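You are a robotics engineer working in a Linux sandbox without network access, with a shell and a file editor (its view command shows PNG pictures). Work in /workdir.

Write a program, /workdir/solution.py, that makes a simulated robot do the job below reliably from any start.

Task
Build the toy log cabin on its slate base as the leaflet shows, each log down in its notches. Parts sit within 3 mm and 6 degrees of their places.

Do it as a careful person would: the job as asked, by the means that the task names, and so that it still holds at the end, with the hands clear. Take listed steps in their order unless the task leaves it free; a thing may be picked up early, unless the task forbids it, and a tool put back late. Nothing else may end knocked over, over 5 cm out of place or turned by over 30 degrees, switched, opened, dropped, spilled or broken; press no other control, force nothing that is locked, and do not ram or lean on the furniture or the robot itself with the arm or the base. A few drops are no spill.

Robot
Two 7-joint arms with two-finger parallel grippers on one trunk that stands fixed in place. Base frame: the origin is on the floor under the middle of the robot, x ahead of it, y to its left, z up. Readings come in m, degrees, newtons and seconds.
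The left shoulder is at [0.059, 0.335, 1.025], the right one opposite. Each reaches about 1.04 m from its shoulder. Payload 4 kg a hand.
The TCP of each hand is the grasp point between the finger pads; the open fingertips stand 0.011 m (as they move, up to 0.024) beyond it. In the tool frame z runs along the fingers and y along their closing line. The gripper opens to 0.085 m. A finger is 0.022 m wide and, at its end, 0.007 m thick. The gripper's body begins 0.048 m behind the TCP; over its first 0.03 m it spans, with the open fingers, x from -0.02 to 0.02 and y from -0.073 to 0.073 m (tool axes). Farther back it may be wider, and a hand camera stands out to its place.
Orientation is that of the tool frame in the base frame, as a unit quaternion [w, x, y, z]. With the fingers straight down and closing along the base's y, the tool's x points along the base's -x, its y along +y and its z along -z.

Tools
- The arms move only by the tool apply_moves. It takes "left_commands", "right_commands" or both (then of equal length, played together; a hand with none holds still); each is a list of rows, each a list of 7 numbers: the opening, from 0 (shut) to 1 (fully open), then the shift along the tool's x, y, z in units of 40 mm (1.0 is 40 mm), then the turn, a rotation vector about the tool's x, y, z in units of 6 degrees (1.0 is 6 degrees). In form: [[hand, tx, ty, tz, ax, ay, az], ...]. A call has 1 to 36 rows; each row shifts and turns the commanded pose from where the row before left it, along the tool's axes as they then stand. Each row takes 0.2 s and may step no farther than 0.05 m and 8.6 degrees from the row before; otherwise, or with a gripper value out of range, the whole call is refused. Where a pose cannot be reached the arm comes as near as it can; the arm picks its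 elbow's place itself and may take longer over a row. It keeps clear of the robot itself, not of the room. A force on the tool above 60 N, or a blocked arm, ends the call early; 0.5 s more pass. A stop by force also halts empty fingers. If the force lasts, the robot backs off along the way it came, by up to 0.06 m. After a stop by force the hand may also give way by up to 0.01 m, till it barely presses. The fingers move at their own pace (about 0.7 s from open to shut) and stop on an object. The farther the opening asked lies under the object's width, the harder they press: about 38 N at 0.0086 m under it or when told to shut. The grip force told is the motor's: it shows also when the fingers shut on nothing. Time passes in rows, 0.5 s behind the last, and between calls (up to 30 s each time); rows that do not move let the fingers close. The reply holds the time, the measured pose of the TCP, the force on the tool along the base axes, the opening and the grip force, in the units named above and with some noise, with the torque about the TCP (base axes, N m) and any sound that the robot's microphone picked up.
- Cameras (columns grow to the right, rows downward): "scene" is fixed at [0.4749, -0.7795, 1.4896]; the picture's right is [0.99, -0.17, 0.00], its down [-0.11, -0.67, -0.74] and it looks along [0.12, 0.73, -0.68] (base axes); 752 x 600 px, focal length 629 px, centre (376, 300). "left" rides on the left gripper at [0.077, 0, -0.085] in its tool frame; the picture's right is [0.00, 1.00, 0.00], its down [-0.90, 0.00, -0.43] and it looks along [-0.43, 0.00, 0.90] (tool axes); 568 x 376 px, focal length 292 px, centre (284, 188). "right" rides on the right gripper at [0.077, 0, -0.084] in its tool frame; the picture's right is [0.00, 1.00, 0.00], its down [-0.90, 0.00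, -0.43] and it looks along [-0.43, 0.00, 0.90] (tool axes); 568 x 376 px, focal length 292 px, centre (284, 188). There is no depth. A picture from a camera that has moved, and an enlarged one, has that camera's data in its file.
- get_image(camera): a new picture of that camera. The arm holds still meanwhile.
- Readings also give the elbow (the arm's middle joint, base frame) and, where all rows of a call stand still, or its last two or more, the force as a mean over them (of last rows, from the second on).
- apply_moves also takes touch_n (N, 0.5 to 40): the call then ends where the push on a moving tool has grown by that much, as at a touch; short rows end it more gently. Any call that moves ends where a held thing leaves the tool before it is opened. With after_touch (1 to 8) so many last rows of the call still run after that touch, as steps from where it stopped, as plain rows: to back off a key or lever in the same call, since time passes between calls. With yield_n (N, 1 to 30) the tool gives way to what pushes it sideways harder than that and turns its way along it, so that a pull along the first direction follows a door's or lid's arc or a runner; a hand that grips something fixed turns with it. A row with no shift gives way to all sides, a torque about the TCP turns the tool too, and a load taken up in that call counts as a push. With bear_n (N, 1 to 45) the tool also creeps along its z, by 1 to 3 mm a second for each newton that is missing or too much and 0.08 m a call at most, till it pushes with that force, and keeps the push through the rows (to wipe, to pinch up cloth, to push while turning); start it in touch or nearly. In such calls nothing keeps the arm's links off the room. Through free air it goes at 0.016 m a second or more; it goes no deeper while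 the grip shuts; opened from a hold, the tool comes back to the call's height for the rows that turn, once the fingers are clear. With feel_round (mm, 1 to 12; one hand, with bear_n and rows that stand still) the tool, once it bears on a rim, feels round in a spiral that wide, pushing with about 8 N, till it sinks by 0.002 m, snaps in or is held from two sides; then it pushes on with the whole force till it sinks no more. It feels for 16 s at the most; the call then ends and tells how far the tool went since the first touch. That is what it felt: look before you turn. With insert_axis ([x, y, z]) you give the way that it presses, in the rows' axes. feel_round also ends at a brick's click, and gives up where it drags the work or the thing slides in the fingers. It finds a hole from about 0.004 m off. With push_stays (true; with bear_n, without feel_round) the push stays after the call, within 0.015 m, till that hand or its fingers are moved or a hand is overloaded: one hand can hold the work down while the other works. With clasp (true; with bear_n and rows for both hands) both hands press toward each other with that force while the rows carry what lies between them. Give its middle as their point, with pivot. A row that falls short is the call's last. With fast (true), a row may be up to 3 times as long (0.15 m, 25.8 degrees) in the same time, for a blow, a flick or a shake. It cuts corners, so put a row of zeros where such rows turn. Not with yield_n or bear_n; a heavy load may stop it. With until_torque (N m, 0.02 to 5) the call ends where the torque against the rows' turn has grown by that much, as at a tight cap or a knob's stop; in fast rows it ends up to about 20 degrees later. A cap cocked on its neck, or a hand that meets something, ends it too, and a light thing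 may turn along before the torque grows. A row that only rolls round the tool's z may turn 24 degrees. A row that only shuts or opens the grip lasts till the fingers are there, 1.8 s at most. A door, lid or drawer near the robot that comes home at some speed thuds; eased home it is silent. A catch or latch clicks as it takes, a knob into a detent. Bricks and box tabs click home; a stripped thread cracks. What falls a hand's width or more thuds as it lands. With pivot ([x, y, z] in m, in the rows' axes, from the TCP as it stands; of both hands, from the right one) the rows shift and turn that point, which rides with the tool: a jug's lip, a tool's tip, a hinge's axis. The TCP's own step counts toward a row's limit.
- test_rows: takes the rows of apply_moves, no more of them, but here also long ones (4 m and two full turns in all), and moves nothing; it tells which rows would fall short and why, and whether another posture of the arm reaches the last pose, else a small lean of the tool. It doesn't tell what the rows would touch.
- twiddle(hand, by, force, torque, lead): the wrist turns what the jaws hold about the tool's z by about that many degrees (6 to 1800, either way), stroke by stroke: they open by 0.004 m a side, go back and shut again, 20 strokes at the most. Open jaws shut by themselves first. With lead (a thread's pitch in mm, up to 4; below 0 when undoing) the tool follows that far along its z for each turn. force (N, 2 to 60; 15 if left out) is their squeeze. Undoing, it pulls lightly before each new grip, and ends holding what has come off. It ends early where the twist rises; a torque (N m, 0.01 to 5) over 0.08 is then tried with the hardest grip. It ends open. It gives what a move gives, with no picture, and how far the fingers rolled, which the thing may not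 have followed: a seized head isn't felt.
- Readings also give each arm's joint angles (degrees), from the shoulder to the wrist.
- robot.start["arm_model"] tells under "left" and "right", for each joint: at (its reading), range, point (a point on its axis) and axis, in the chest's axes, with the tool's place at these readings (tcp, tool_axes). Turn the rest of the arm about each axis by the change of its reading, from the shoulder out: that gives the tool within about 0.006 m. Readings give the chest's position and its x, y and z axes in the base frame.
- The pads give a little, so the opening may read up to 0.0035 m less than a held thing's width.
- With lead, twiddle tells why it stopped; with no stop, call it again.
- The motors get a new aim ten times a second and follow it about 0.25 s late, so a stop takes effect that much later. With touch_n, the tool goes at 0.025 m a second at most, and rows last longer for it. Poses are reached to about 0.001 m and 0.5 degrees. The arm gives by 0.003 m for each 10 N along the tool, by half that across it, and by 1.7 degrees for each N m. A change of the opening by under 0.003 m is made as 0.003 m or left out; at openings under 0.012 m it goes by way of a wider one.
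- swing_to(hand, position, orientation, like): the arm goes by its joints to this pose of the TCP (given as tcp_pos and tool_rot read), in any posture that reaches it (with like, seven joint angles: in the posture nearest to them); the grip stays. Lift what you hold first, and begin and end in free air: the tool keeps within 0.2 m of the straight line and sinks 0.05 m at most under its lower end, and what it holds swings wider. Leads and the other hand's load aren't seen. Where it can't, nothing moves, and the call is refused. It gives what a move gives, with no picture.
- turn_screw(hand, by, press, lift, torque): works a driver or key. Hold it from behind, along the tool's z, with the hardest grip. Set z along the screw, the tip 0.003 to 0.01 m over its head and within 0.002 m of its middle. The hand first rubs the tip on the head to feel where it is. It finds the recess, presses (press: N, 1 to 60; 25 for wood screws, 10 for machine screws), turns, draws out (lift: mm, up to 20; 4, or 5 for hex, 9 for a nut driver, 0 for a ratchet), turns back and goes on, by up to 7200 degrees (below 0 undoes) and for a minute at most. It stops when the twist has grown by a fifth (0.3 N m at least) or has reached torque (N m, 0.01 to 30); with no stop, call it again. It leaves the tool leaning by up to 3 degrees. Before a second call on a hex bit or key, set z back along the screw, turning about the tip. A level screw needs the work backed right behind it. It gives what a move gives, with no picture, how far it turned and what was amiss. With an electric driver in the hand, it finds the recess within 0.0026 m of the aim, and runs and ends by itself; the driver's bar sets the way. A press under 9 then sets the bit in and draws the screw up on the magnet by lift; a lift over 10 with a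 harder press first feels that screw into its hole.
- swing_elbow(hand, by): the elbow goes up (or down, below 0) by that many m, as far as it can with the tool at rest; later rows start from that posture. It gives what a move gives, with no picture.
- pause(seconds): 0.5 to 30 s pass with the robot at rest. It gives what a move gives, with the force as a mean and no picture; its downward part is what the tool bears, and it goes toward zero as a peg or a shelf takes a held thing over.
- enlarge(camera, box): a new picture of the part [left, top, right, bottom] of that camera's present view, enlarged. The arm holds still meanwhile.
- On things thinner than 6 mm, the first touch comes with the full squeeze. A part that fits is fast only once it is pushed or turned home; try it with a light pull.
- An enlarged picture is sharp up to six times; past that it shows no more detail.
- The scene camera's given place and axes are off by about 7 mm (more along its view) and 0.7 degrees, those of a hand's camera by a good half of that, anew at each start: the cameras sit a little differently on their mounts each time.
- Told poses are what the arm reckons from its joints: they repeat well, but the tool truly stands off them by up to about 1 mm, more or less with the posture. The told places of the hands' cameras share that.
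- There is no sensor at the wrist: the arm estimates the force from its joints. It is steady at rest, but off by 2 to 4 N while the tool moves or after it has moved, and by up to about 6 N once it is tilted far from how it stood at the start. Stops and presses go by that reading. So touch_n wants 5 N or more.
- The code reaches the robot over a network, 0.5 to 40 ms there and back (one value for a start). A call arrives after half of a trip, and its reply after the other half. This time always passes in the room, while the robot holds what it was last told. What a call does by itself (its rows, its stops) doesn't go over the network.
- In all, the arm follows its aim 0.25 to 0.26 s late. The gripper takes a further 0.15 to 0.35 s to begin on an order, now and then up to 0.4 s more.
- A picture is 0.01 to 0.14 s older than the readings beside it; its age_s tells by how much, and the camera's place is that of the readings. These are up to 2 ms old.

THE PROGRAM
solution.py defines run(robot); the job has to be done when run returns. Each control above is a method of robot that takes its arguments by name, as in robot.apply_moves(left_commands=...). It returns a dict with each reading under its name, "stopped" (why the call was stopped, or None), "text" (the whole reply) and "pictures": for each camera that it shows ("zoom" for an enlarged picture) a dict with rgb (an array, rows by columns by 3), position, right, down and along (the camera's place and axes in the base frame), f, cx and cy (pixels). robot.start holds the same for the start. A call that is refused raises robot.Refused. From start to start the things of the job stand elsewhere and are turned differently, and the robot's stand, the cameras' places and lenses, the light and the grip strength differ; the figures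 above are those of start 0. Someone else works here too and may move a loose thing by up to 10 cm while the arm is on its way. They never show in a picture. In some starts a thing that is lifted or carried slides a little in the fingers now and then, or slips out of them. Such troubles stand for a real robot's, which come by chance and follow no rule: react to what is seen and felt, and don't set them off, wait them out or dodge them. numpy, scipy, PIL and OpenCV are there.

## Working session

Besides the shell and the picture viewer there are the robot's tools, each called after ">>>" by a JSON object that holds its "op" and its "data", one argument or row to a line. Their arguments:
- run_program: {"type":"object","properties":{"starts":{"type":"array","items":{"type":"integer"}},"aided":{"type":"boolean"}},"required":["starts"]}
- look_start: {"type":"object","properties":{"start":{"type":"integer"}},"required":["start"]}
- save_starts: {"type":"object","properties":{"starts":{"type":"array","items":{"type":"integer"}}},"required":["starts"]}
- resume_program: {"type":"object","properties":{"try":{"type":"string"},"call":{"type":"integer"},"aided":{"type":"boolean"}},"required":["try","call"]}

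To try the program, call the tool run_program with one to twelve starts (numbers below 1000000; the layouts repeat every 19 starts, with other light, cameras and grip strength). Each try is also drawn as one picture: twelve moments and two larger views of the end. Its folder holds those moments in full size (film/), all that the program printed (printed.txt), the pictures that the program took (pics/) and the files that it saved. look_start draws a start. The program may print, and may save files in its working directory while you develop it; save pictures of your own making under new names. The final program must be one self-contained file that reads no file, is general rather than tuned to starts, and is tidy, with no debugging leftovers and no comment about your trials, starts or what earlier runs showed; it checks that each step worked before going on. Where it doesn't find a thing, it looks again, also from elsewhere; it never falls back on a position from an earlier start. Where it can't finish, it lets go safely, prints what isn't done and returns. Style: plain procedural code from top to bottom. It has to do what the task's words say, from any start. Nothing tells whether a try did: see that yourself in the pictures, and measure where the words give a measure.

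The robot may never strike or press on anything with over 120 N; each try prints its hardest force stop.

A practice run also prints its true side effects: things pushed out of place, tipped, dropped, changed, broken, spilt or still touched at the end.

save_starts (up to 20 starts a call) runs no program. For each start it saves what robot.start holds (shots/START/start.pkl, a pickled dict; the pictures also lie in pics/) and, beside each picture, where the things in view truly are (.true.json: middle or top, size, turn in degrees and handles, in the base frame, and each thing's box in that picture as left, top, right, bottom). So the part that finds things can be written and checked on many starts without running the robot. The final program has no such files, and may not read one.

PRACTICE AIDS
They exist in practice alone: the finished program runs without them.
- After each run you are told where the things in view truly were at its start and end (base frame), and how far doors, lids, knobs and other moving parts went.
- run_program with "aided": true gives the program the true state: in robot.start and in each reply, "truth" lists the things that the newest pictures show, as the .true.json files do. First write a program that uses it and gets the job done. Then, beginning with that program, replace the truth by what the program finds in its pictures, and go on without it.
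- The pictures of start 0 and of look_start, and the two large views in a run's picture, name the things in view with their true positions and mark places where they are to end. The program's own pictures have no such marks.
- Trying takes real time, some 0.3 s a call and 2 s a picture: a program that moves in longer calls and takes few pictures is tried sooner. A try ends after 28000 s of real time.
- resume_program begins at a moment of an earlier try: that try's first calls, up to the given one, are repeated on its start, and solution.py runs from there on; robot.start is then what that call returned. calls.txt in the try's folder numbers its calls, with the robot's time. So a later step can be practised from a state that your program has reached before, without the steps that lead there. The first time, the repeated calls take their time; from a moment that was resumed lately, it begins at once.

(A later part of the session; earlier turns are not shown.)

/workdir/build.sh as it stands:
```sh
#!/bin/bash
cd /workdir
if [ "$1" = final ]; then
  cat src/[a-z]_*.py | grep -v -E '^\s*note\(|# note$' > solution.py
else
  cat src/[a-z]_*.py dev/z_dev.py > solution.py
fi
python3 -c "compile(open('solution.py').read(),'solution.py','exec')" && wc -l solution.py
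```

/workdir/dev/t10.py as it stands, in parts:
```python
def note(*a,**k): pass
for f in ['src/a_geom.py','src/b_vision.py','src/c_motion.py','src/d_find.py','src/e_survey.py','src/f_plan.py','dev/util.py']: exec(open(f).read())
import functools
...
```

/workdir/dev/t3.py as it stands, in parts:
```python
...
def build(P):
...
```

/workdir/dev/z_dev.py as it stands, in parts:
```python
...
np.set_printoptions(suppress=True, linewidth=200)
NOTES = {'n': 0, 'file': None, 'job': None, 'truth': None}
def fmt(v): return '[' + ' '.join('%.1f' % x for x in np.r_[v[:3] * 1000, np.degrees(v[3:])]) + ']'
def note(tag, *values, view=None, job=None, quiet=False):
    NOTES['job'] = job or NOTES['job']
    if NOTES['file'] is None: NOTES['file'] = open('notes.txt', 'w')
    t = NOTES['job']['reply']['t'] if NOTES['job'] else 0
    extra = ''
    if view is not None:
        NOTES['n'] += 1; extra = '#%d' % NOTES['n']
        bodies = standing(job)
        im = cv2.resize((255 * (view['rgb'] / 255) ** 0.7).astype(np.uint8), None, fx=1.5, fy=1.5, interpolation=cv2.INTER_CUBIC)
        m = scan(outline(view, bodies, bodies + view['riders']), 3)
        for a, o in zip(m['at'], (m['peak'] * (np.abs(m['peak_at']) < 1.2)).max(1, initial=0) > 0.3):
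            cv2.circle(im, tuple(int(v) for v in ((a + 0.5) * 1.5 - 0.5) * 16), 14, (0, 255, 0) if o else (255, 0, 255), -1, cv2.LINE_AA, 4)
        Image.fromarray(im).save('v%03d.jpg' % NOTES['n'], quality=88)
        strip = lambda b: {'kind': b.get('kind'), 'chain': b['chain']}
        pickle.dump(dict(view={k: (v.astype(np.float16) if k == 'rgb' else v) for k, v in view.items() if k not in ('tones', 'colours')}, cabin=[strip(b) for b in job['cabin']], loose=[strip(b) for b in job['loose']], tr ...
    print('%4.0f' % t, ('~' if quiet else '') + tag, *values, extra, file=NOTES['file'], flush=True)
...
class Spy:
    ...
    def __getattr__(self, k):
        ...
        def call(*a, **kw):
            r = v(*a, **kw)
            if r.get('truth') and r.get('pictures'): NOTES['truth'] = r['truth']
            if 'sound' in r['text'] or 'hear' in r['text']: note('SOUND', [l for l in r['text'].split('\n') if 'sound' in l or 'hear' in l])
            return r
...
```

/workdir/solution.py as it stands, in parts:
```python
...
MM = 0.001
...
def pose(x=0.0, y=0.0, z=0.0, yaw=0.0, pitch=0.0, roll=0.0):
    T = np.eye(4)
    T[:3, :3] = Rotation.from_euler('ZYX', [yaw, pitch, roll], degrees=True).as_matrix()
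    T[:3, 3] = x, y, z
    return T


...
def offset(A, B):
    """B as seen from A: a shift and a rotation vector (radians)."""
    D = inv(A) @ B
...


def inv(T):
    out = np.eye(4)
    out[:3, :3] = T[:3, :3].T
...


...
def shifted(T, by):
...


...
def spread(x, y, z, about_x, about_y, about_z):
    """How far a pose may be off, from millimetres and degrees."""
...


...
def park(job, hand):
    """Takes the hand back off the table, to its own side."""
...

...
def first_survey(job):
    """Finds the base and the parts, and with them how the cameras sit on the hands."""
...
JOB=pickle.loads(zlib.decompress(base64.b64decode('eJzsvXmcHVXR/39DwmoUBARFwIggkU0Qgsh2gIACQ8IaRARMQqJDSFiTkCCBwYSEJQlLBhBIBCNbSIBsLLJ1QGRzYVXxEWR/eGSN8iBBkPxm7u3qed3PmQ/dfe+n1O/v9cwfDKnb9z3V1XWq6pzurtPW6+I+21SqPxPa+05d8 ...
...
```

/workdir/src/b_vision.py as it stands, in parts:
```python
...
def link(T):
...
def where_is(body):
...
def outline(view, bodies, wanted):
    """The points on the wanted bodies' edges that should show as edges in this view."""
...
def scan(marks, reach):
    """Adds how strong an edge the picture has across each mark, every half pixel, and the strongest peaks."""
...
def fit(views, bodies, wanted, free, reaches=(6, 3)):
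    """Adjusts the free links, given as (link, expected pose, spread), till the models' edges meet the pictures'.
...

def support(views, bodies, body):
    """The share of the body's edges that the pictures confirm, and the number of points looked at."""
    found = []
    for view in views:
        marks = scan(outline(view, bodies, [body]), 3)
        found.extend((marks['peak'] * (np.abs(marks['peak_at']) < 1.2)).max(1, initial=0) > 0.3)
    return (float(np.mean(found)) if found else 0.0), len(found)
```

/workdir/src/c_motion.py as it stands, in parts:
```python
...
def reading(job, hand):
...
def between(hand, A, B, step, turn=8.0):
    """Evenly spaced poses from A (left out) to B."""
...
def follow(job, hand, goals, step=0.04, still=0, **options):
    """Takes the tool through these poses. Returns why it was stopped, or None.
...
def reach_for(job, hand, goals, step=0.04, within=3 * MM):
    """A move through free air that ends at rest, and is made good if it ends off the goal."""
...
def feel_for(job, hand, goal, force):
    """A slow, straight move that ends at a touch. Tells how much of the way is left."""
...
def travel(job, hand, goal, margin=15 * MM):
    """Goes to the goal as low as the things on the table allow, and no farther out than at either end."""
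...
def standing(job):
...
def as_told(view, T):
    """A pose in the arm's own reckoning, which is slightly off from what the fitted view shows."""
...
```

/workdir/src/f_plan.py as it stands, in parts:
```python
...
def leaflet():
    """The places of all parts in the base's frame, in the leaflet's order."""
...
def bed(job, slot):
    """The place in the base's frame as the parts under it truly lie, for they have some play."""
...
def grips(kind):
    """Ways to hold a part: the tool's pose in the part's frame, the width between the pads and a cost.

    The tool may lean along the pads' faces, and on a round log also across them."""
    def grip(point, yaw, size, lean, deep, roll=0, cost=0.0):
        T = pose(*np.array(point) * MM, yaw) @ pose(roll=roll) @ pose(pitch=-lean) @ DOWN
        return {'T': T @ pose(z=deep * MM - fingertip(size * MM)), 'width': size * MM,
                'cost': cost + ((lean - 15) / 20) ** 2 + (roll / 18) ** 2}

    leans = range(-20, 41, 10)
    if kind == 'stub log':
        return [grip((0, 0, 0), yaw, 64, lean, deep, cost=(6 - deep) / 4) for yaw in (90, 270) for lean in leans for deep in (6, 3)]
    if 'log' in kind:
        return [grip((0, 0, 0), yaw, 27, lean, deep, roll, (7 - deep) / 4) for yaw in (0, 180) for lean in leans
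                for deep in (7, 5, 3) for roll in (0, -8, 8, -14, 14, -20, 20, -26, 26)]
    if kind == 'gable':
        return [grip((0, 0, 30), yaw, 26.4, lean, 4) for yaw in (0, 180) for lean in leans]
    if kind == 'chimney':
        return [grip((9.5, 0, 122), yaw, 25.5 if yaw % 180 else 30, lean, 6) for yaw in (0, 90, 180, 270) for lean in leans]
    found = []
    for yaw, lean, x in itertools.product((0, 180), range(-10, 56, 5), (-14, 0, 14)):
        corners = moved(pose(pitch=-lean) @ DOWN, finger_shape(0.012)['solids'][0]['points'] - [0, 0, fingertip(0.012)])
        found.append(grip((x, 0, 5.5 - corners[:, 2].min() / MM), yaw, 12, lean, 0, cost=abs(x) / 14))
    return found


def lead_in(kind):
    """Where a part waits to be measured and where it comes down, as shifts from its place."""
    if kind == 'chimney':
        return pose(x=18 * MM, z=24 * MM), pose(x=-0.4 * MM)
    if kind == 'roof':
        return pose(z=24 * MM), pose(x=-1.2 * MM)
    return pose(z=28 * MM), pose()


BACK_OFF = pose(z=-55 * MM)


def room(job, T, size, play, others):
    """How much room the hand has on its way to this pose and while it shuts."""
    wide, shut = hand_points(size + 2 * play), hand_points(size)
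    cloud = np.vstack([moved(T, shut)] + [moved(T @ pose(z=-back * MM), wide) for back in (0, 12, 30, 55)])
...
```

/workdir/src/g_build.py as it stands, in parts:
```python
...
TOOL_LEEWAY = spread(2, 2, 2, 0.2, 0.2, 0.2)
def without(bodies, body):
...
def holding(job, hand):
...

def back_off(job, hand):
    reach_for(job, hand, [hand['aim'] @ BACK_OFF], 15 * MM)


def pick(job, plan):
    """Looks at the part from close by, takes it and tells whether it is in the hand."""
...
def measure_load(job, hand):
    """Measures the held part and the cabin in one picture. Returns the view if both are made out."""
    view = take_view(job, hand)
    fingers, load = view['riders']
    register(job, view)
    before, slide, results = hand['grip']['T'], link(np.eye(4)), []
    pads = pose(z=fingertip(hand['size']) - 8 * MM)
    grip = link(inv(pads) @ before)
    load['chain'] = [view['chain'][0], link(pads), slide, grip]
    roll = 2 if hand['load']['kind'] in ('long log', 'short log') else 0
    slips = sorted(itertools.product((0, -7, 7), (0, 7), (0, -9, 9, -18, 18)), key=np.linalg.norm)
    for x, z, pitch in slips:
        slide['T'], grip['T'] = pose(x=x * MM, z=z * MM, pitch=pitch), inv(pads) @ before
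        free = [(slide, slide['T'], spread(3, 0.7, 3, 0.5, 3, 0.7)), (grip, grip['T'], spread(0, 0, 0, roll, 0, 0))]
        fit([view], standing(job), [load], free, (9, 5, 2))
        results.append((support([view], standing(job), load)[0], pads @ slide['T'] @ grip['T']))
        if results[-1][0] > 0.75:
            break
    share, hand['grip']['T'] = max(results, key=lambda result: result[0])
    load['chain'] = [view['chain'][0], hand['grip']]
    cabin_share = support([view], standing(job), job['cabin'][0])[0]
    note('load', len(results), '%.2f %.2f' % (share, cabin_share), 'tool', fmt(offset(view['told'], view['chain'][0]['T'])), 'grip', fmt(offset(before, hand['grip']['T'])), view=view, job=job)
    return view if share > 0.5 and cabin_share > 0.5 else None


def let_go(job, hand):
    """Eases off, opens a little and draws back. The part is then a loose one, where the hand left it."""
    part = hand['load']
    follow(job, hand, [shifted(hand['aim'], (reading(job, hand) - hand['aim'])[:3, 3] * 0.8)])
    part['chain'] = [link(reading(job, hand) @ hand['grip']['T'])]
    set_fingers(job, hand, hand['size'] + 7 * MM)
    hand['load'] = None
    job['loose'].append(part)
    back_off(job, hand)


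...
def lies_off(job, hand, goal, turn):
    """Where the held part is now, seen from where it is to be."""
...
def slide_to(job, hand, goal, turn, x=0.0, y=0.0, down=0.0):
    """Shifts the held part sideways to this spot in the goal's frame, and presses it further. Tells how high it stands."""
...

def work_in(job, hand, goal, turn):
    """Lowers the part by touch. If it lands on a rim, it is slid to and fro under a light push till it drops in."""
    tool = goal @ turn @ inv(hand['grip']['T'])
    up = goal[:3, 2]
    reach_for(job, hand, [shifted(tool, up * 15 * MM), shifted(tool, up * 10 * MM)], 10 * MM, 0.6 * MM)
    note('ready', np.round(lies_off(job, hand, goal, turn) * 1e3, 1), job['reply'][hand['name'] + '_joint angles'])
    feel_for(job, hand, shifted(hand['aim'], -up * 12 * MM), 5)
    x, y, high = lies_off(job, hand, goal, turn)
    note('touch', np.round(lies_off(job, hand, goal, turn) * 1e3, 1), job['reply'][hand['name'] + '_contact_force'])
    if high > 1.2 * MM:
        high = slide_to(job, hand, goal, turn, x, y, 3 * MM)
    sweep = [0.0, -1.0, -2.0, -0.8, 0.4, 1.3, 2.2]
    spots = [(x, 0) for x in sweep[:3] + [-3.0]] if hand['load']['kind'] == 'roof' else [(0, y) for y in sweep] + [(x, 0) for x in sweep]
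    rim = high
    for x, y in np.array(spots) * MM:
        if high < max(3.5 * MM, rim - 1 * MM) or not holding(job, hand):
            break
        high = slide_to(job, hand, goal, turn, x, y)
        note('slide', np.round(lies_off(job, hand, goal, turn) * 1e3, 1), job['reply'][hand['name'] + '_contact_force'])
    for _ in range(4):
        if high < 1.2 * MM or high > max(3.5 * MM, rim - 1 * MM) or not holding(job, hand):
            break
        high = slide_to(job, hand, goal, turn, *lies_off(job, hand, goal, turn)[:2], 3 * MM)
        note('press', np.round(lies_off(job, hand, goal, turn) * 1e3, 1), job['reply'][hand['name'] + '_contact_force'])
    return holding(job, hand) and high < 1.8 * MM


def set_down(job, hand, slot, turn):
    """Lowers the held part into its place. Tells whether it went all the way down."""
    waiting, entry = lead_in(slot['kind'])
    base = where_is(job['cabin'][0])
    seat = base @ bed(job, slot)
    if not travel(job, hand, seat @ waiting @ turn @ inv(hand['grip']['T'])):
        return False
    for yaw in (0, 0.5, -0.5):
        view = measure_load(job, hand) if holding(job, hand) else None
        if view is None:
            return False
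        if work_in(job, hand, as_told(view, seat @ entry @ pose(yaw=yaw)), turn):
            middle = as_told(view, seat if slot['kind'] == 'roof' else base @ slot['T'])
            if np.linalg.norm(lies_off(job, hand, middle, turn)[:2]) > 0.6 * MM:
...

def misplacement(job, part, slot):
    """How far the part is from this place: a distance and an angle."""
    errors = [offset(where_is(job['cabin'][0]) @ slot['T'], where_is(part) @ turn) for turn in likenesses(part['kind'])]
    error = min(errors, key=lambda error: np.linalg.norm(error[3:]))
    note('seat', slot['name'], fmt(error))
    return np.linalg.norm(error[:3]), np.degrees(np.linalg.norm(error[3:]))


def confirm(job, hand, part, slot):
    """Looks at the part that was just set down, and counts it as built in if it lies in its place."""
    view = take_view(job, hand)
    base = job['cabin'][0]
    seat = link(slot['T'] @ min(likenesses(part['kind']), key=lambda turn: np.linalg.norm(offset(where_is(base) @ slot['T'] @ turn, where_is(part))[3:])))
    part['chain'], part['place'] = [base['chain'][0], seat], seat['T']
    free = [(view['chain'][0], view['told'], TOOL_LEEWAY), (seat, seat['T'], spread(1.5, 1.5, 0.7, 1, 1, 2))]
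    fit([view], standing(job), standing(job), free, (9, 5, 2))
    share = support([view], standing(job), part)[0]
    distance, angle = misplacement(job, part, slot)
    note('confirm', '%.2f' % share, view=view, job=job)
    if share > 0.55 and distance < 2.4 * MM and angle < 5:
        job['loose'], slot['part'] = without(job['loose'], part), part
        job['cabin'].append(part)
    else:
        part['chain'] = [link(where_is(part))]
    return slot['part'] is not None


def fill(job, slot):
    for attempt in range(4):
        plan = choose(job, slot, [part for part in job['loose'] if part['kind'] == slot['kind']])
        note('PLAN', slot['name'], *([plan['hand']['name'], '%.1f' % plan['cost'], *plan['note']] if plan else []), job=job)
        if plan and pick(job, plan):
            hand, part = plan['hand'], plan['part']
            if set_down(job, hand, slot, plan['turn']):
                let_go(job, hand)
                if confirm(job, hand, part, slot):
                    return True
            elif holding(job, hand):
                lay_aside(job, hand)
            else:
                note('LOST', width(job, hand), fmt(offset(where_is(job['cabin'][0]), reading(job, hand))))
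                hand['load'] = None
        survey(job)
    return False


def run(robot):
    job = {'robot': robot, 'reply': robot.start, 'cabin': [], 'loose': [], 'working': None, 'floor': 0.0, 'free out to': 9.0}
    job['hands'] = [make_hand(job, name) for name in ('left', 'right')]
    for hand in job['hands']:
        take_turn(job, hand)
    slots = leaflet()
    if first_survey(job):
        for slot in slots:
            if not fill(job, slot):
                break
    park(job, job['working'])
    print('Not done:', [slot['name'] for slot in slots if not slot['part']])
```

View /workdir/dev/m.png

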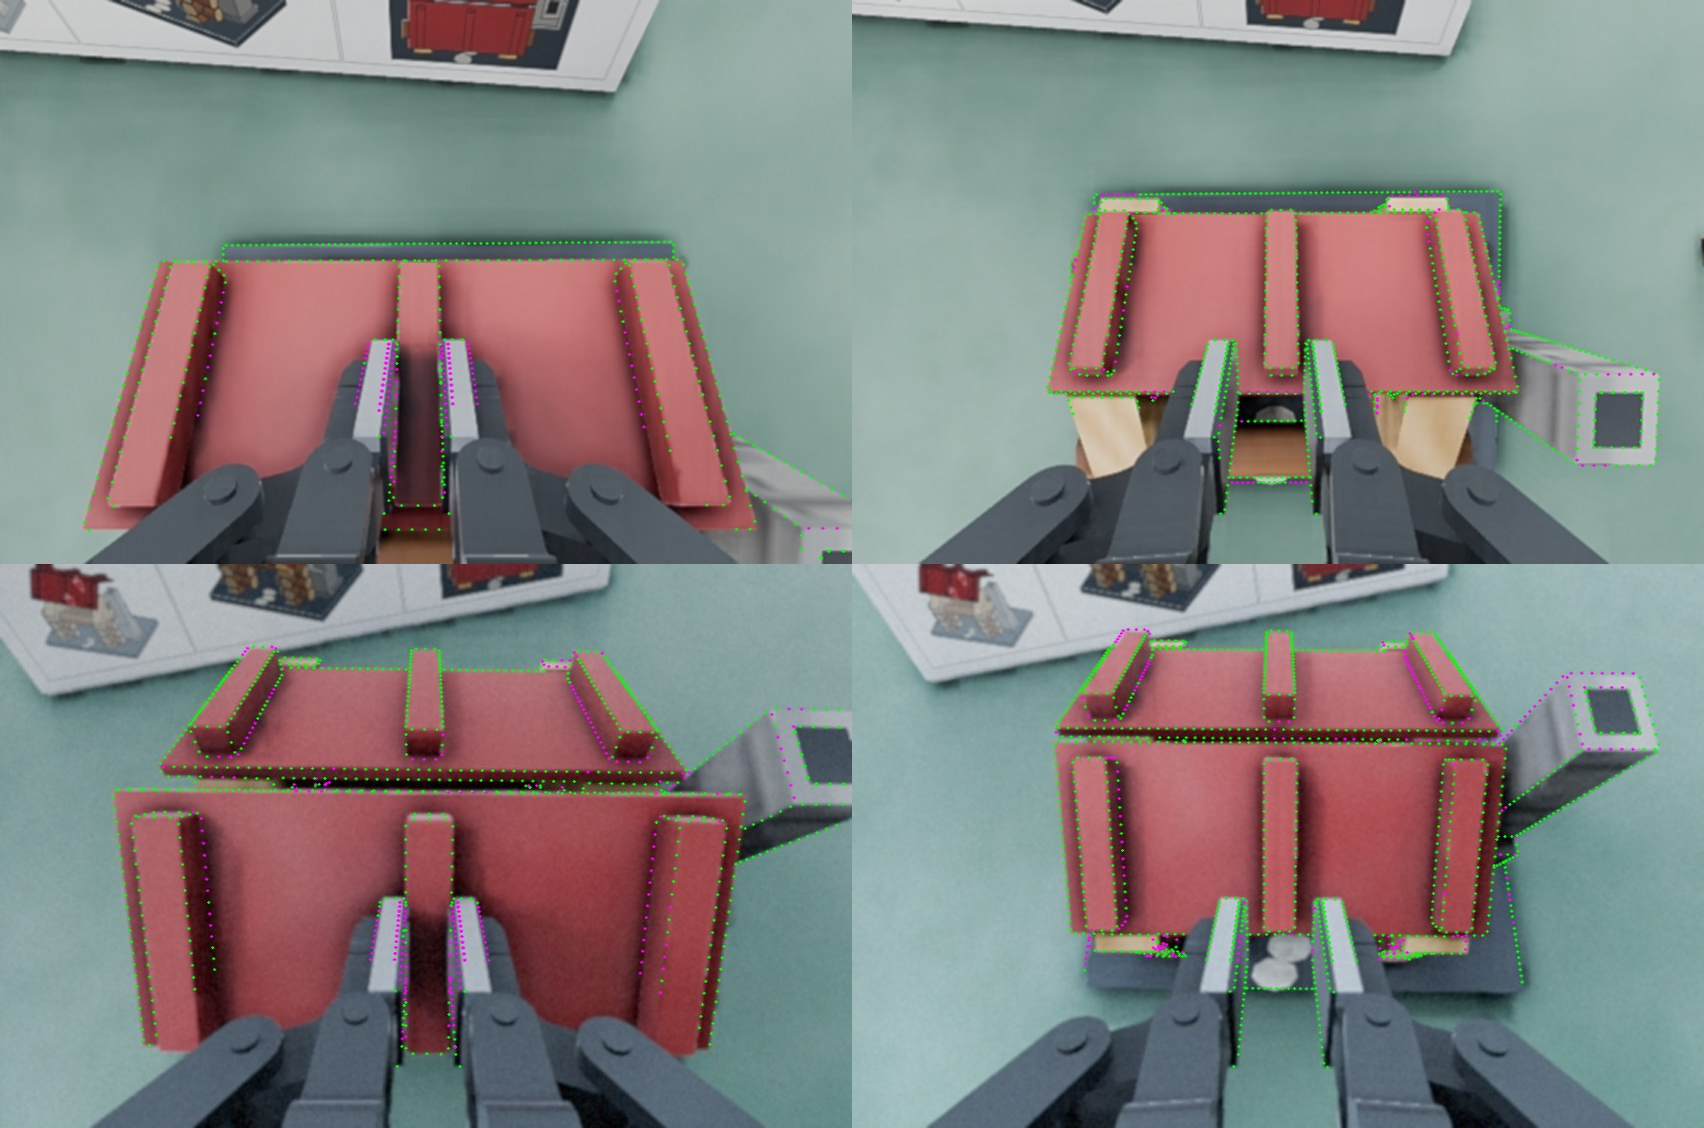

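```bash
cd /workdir && python3 - <<'E'
import re
p='src/f_plan.py'; s=open(p).read()
s=s.replace("found.append(grip((x, 0, 5.5 - corners","found.append(grip((x, 0, 6.5 - corners")
s=s.replace('''def lead_in(kind):
    """Where a part waits to be measured and where it comes down, as shifts from its place."""
    if kind == 'chimney':
        return pose(x=18 * MM, z=24 * MM), pose(x=-0.4 * MM)
    if kind == 'roof':
        return pose(z=24 * MM), pose(x=-1.2 * MM)
    return pose(z=28 * MM), pose()
''','''def lead_in(kind):
    """A part's poses on the way to its place: where it waits to be measured, two in free air and the rest by touch.

    The chimney fits its kerb closely, so it goes in corner first, is drawn against the kerb and is then set upright."""
    def at(x, y, z):
        return pose(x * MM, y * MM, z * MM)

    if kind == 'chimney':
        corner = at(22.3, -25, 0)
        tilt = corner @ pose(pitch=3, roll=6) @ inv(corner)
        return [at(18, 0, 24), at(-1.3, 2.5, 16) @ tilt, at(-1.3, 2.5, 10) @ tilt, at(-1.3, 2.5, 2.8) @ tilt,
                at(-0.4, -2.4, 2.8) @ tilt, at(-0.4, -2.4, 2.8), at(-0.4, -1.5, -2)]
    x = -1.2 if kind == 'roof' else 0
    return [at(0, 0, 28), at(x, 0, 15), at(x, 0, 10), at(x, 0, -2)]
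''')
open(p,'w').write(s)

p='src/g_build.py'; s=open(p).read()
s=s.replace('''def back_off(job, hand):
    reach_for(job, hand, [hand['aim'] @ BACK_OFF], 15 * MM)
''','''def back_off(job, hand):
    """Draws the hand straight back, slowly till the fingers are clear."""
    start = hand['aim']
    reach_for(job, hand, between(hand, start, start @ pose(z=-16 * MM), 4 * MM) + [start @ BACK_OFF], 13 * MM)
''')
s=s.replace('''    cabin_share = support([view], standing(job), job['cabin'][0])[0]
''','''    cabin_share = support([view], standing(job), *job['cabin'])[0]
''')
s=s.replace('''    follow(job, hand, [shifted(hand['aim'], (reading(job, hand) - hand['aim'])[:3, 3] * 0.8)])
    part['chain'] = [link(reading(job, hand) @ hand['grip']['T'])]
''','''    part['chain'] = [link(reading(job, hand) @ hand['grip']['T'])]
    follow(job, hand, [shifted(hand['aim'], (reading(job, hand) - hand['aim'])[:3, 3] * [0.7, 0.7, 1] + [0, 0, 0.8 * MM])])
    note('eased', fmt(offset(where_is(part), reading(job, hand) @ hand['grip']['T'])), job['reply'][hand['name'] + '_contact_force'])
''')
old=s[s.index("def work_in"):s.index("def misplacement")]
new='''def work_in(job, hand, goal, turn):
    """Lowers the part by touch. If it lands on a rim, it is slid to and fro under a light push till it drops in."""
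    kind = hand['load']['kind']
    path = [goal @ step @ turn @ inv(hand['grip']['T']) for step in lead_in(kind)]
    reach_for(job, hand, path[1:3], 10 * MM, 0.6 * MM)
    note('ready', np.round(lies_off(job, hand, goal, turn) * 1e3, 1), job['reply'][hand['name'] + '_joint angles'])
    trim = (hand['aim'] - path[2])[:3, 3]
    for step in path[3:]:
        feel_for(job, hand, shifted(step, trim), 5 if step is path[3] or step is path[-1] else 10)
        note('touch', np.round(lies_off(job, hand, goal, turn) * 1e3, 1), job['reply'][hand['name'] + '_contact_force'])
    x, y, high = lies_off(job, hand, goal, turn)
    if 1.2 * MM < high < 9 * MM and (kind != 'chimney' or high < 3.5 * MM):
        high = slide_to(job, hand, goal, turn, x, y, 3 * MM)
    sweep = [0.0, -1.0, -2.0, -0.8, 0.4, 1.3, 2.2]
    spots = {'roof': [(x, 0) for x in (-1.2, -2.4, -3.6)], 'chimney': []}.get(kind, [(0, y) for y in sweep] + [(x, 0) for x in sweep])
    rim = high
    for x, y in np.array(spots) * MM:
        if not max(3.5 * MM, rim - 1 * MM) < high < 9 * MM or not holding(job, hand):
            break
        high = slide_to(job, hand, goal, turn, x, y)
        note('slide', np.round(lies_off(job, hand, goal, turn) * 1e3, 1), job['reply'][hand['name'] + '_contact_force'])
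    for _ in range(4):
        if high < 1.2 * MM or high > max(3.5 * MM, rim - 1 * MM) or not holding(job, hand):
            break
        high = slide_to(job, hand, goal, turn, *lies_off(job, hand, goal, turn)[:2], 3 * MM)
        note('press', np.round(lies_off(job, hand, goal, turn) * 1e3, 1), job['reply'][hand['name'] + '_contact_force'])
    return holding(job, hand) and high < 1.8 * MM


def set_down(job, hand, slot, turn):
    """Lowers the held part into its place. Tells whether it went all the way down."""
    waiting = lead_in(slot['kind'])[0]
    base = where_is(job['cabin'][0])
    seat = base @ bed(job, slot)
    if not travel(job, hand, seat @ waiting @ turn @ inv(hand['grip']['T'])):
        return False
    for yaw in (0, 0.5, -0.5):
        view = measure_load(job, hand) if holding(job, hand) else None
        if view is None:
            return False
        if work_in(job, hand, as_told(view, seat @ pose(yaw=yaw)), turn):
            middle = as_told(view, seat if slot['kind'] == 'roof' else base @ slot['T'])
            if np.linalg.norm(lies_off(job, hand, middle, turn)[:2]) > 0.6 * MM:
                slide_to(job, hand, middle, turn)
                note('centre', np.round(lies_off(job, hand, middle, turn) * 1e3, 1), job['reply'][hand['name'] + '_contact_force'])
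            return True
        hover = as_told(view, seat @ waiting @ turn @ inv(hand['grip']['T']))
        reach_for(job, hand, [shifted(hand['aim'], seat[:3, 2] * 16 * MM), hover], 10 * MM)
    return False


'''
s=s.replace(old,new)
s=s.replace('''    free = [(view['chain'][0], view['told'], TOOL_LEEWAY), (seat, seat['T'], spread(1.5, 1.5, 0.7, 1, 1, 2))]
    fit([view], standing(job), standing(job), free, (9, 5, 2))
    share = support([view], standing(job), part)[0]
''','''    fit([view], standing(job), without(standing(job), part), [(view['chain'][0], view['told'], TOOL_LEEWAY)], (9, 5))
    tool, results = view['chain'][0]['T'], []
    for x, y in sorted(itertools.product((0, -4 * MM, 4 * MM), repeat=2), key=np.linalg.norm):
        view['chain'][0]['T'], seat['T'] = tool, part['place'] @ pose(x, y)
        free = [(view['chain'][0], view['told'], TOOL_LEEWAY), (seat, seat['T'], spread(1.5, 1.5, 0.7, 1, 1, 2))]
        fit([view], standing(job), standing(job), free, (9, 5, 2))
        results.append((support([view], standing(job), part)[0], view['chain'][0]['T'], seat['T']))
        if results[-1][0] > 0.8:
            break
    share, view['chain'][0]['T'], seat['T'] = max(results, key=lambda result: result[0])
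''')
s=s.replace('''def fill(job, slot):
    for attempt in range(4):
''','''def fill(job, slot):
    note('STATE', slot['name'], job=job)
    for attempt in range(4):
''')
s=s.replace('''    slots = leaflet()
    if first_survey(job):
        for slot in slots:
            if not fill(job, slot):
                break
    park(job, job['working'])
    print('Not done:', [slot['name'] for slot in slots if not slot['part']])
''','''    if first_survey(job):
        build(job)
    finish(job)
''')
s=s.replace('''def run(robot):
    job = {'robot': robot, 'reply': robot.start, 'cabin': [], 'loose': [], 'working': None, 'floor': 0.0, 'free out to': 9.0}
''','''def build(job):
    for slot in job['slots']:
        if not slot['part'] and not fill(job, slot):
            break


def finish(job):
    park(job, job['working'])
    print('Not done:', [slot['name'] for slot in job['slots'] if not slot['part']])


def run(robot):
    job = {'robot': robot, 'reply': robot.start, 'slots': leaflet(), 'cabin': [], 'loose': [], 'working': None,
           'floor': 0.0, 'free out to': 9.0}
''')
open(p,'w').write(s)

p='src/b_vision.py'; s=open(p).read()
s=s.replace('''def support(views, bodies, body):
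    """The share of the body's edges''','''def support(views, bodies, *wanted):
    """The share of the wanted bodies' edges''').replace("marks = scan(outline(view, bodies, [body]), 3)","marks = scan(outline(view, bodies, wanted), 3)")
open(p,'w').write(s)

p='dev/z_dev.py'; s=open(p).read()
s=s.replace("""    extra = ''
""","""    extra = ''
    if tag == 'STATE':
        extra = 'call %d' % NOTES['calls']; quiet = True
        pickle.dump({k: v for k, v in job.items() if k not in ('robot', 'reply')}, open('state%04d.pkl' % NOTES['calls'], 'wb'))
""").replace("'truth': None}","'truth': None, 'calls': 0}").replace("""            r = v(*a, **kw)
""","""            NOTES['calls'] += 1
            r = v(*a, **kw)
""")
s=s.replace("""pickle.dump(dict(view={k: (v.astype(np.float16) if k == 'rgb' else v) for k, v in view.items() if k not in ('tones', 'colours')},""","""pickle.dump(dict(view={k: (np.round(v).astype(np.uint8) if k == 'rgb' else v) for k, v in view.items() if k not in ('tones', 'colours')},""")
open(p,'w').write(s)
E
cat > dev/resume.py <<'E'
# usage: resume.py run call [body.py] -> solution.py that goes on from that state
import sys, base64, zlib, glob
blob=base64.b64encode(zlib.compress(open('runs/%s/state%04d.pkl'%(sys.argv[1],int(sys.argv[2])),'rb').read())).decode()
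src=''.join(open(f).read() for f in sorted(glob.glob('src/[a-z]_*.py'))+['dev/z_dev.py'])
src+='\nimport base64,zlib\nJOB=pickle.loads(zlib.decompress(base64.b64decode(%r)))\n'%blob
src+='''
def go(job):
    build(job); finish(job)
def run(robot):
    job=JOB; job['robot']=Spy(robot); job['reply']=robot.start; NOTES['job']=job; NOTES['calls']=%d
    go(job)
    note('END', 'cpu %%.0f' %% time.process_time())
'''%int(sys.argv[2])
if len(sys.argv)>3: src+=open(sys.argv[3]).read()
compile(src,'s','exec'); open('solution.py','w').write(src)
E
grep -n "def feel_for" -A6 src/c_motion.py; ./build.sh; df -h /workdir | tail -1; du -sh runs
```

```text
120:def feel_for(job, hand, goal, force):
121-    """A slow, straight move that ends at a touch. Tells how much of the way is left."""
122-    way = goal[:3, 3] - hand['aim'][:3, 3]
123-    follow(job, hand, [goal], 5 * MM, touch_n=force)
124-    return (goal[:3, 3] - reading(job, hand)[:3, 3]) @ way / np.linalg.norm(way)
125-
126-
1277 solution.py
/dev/vda        252G  2.9G   79G   4% /
869M	runs
```

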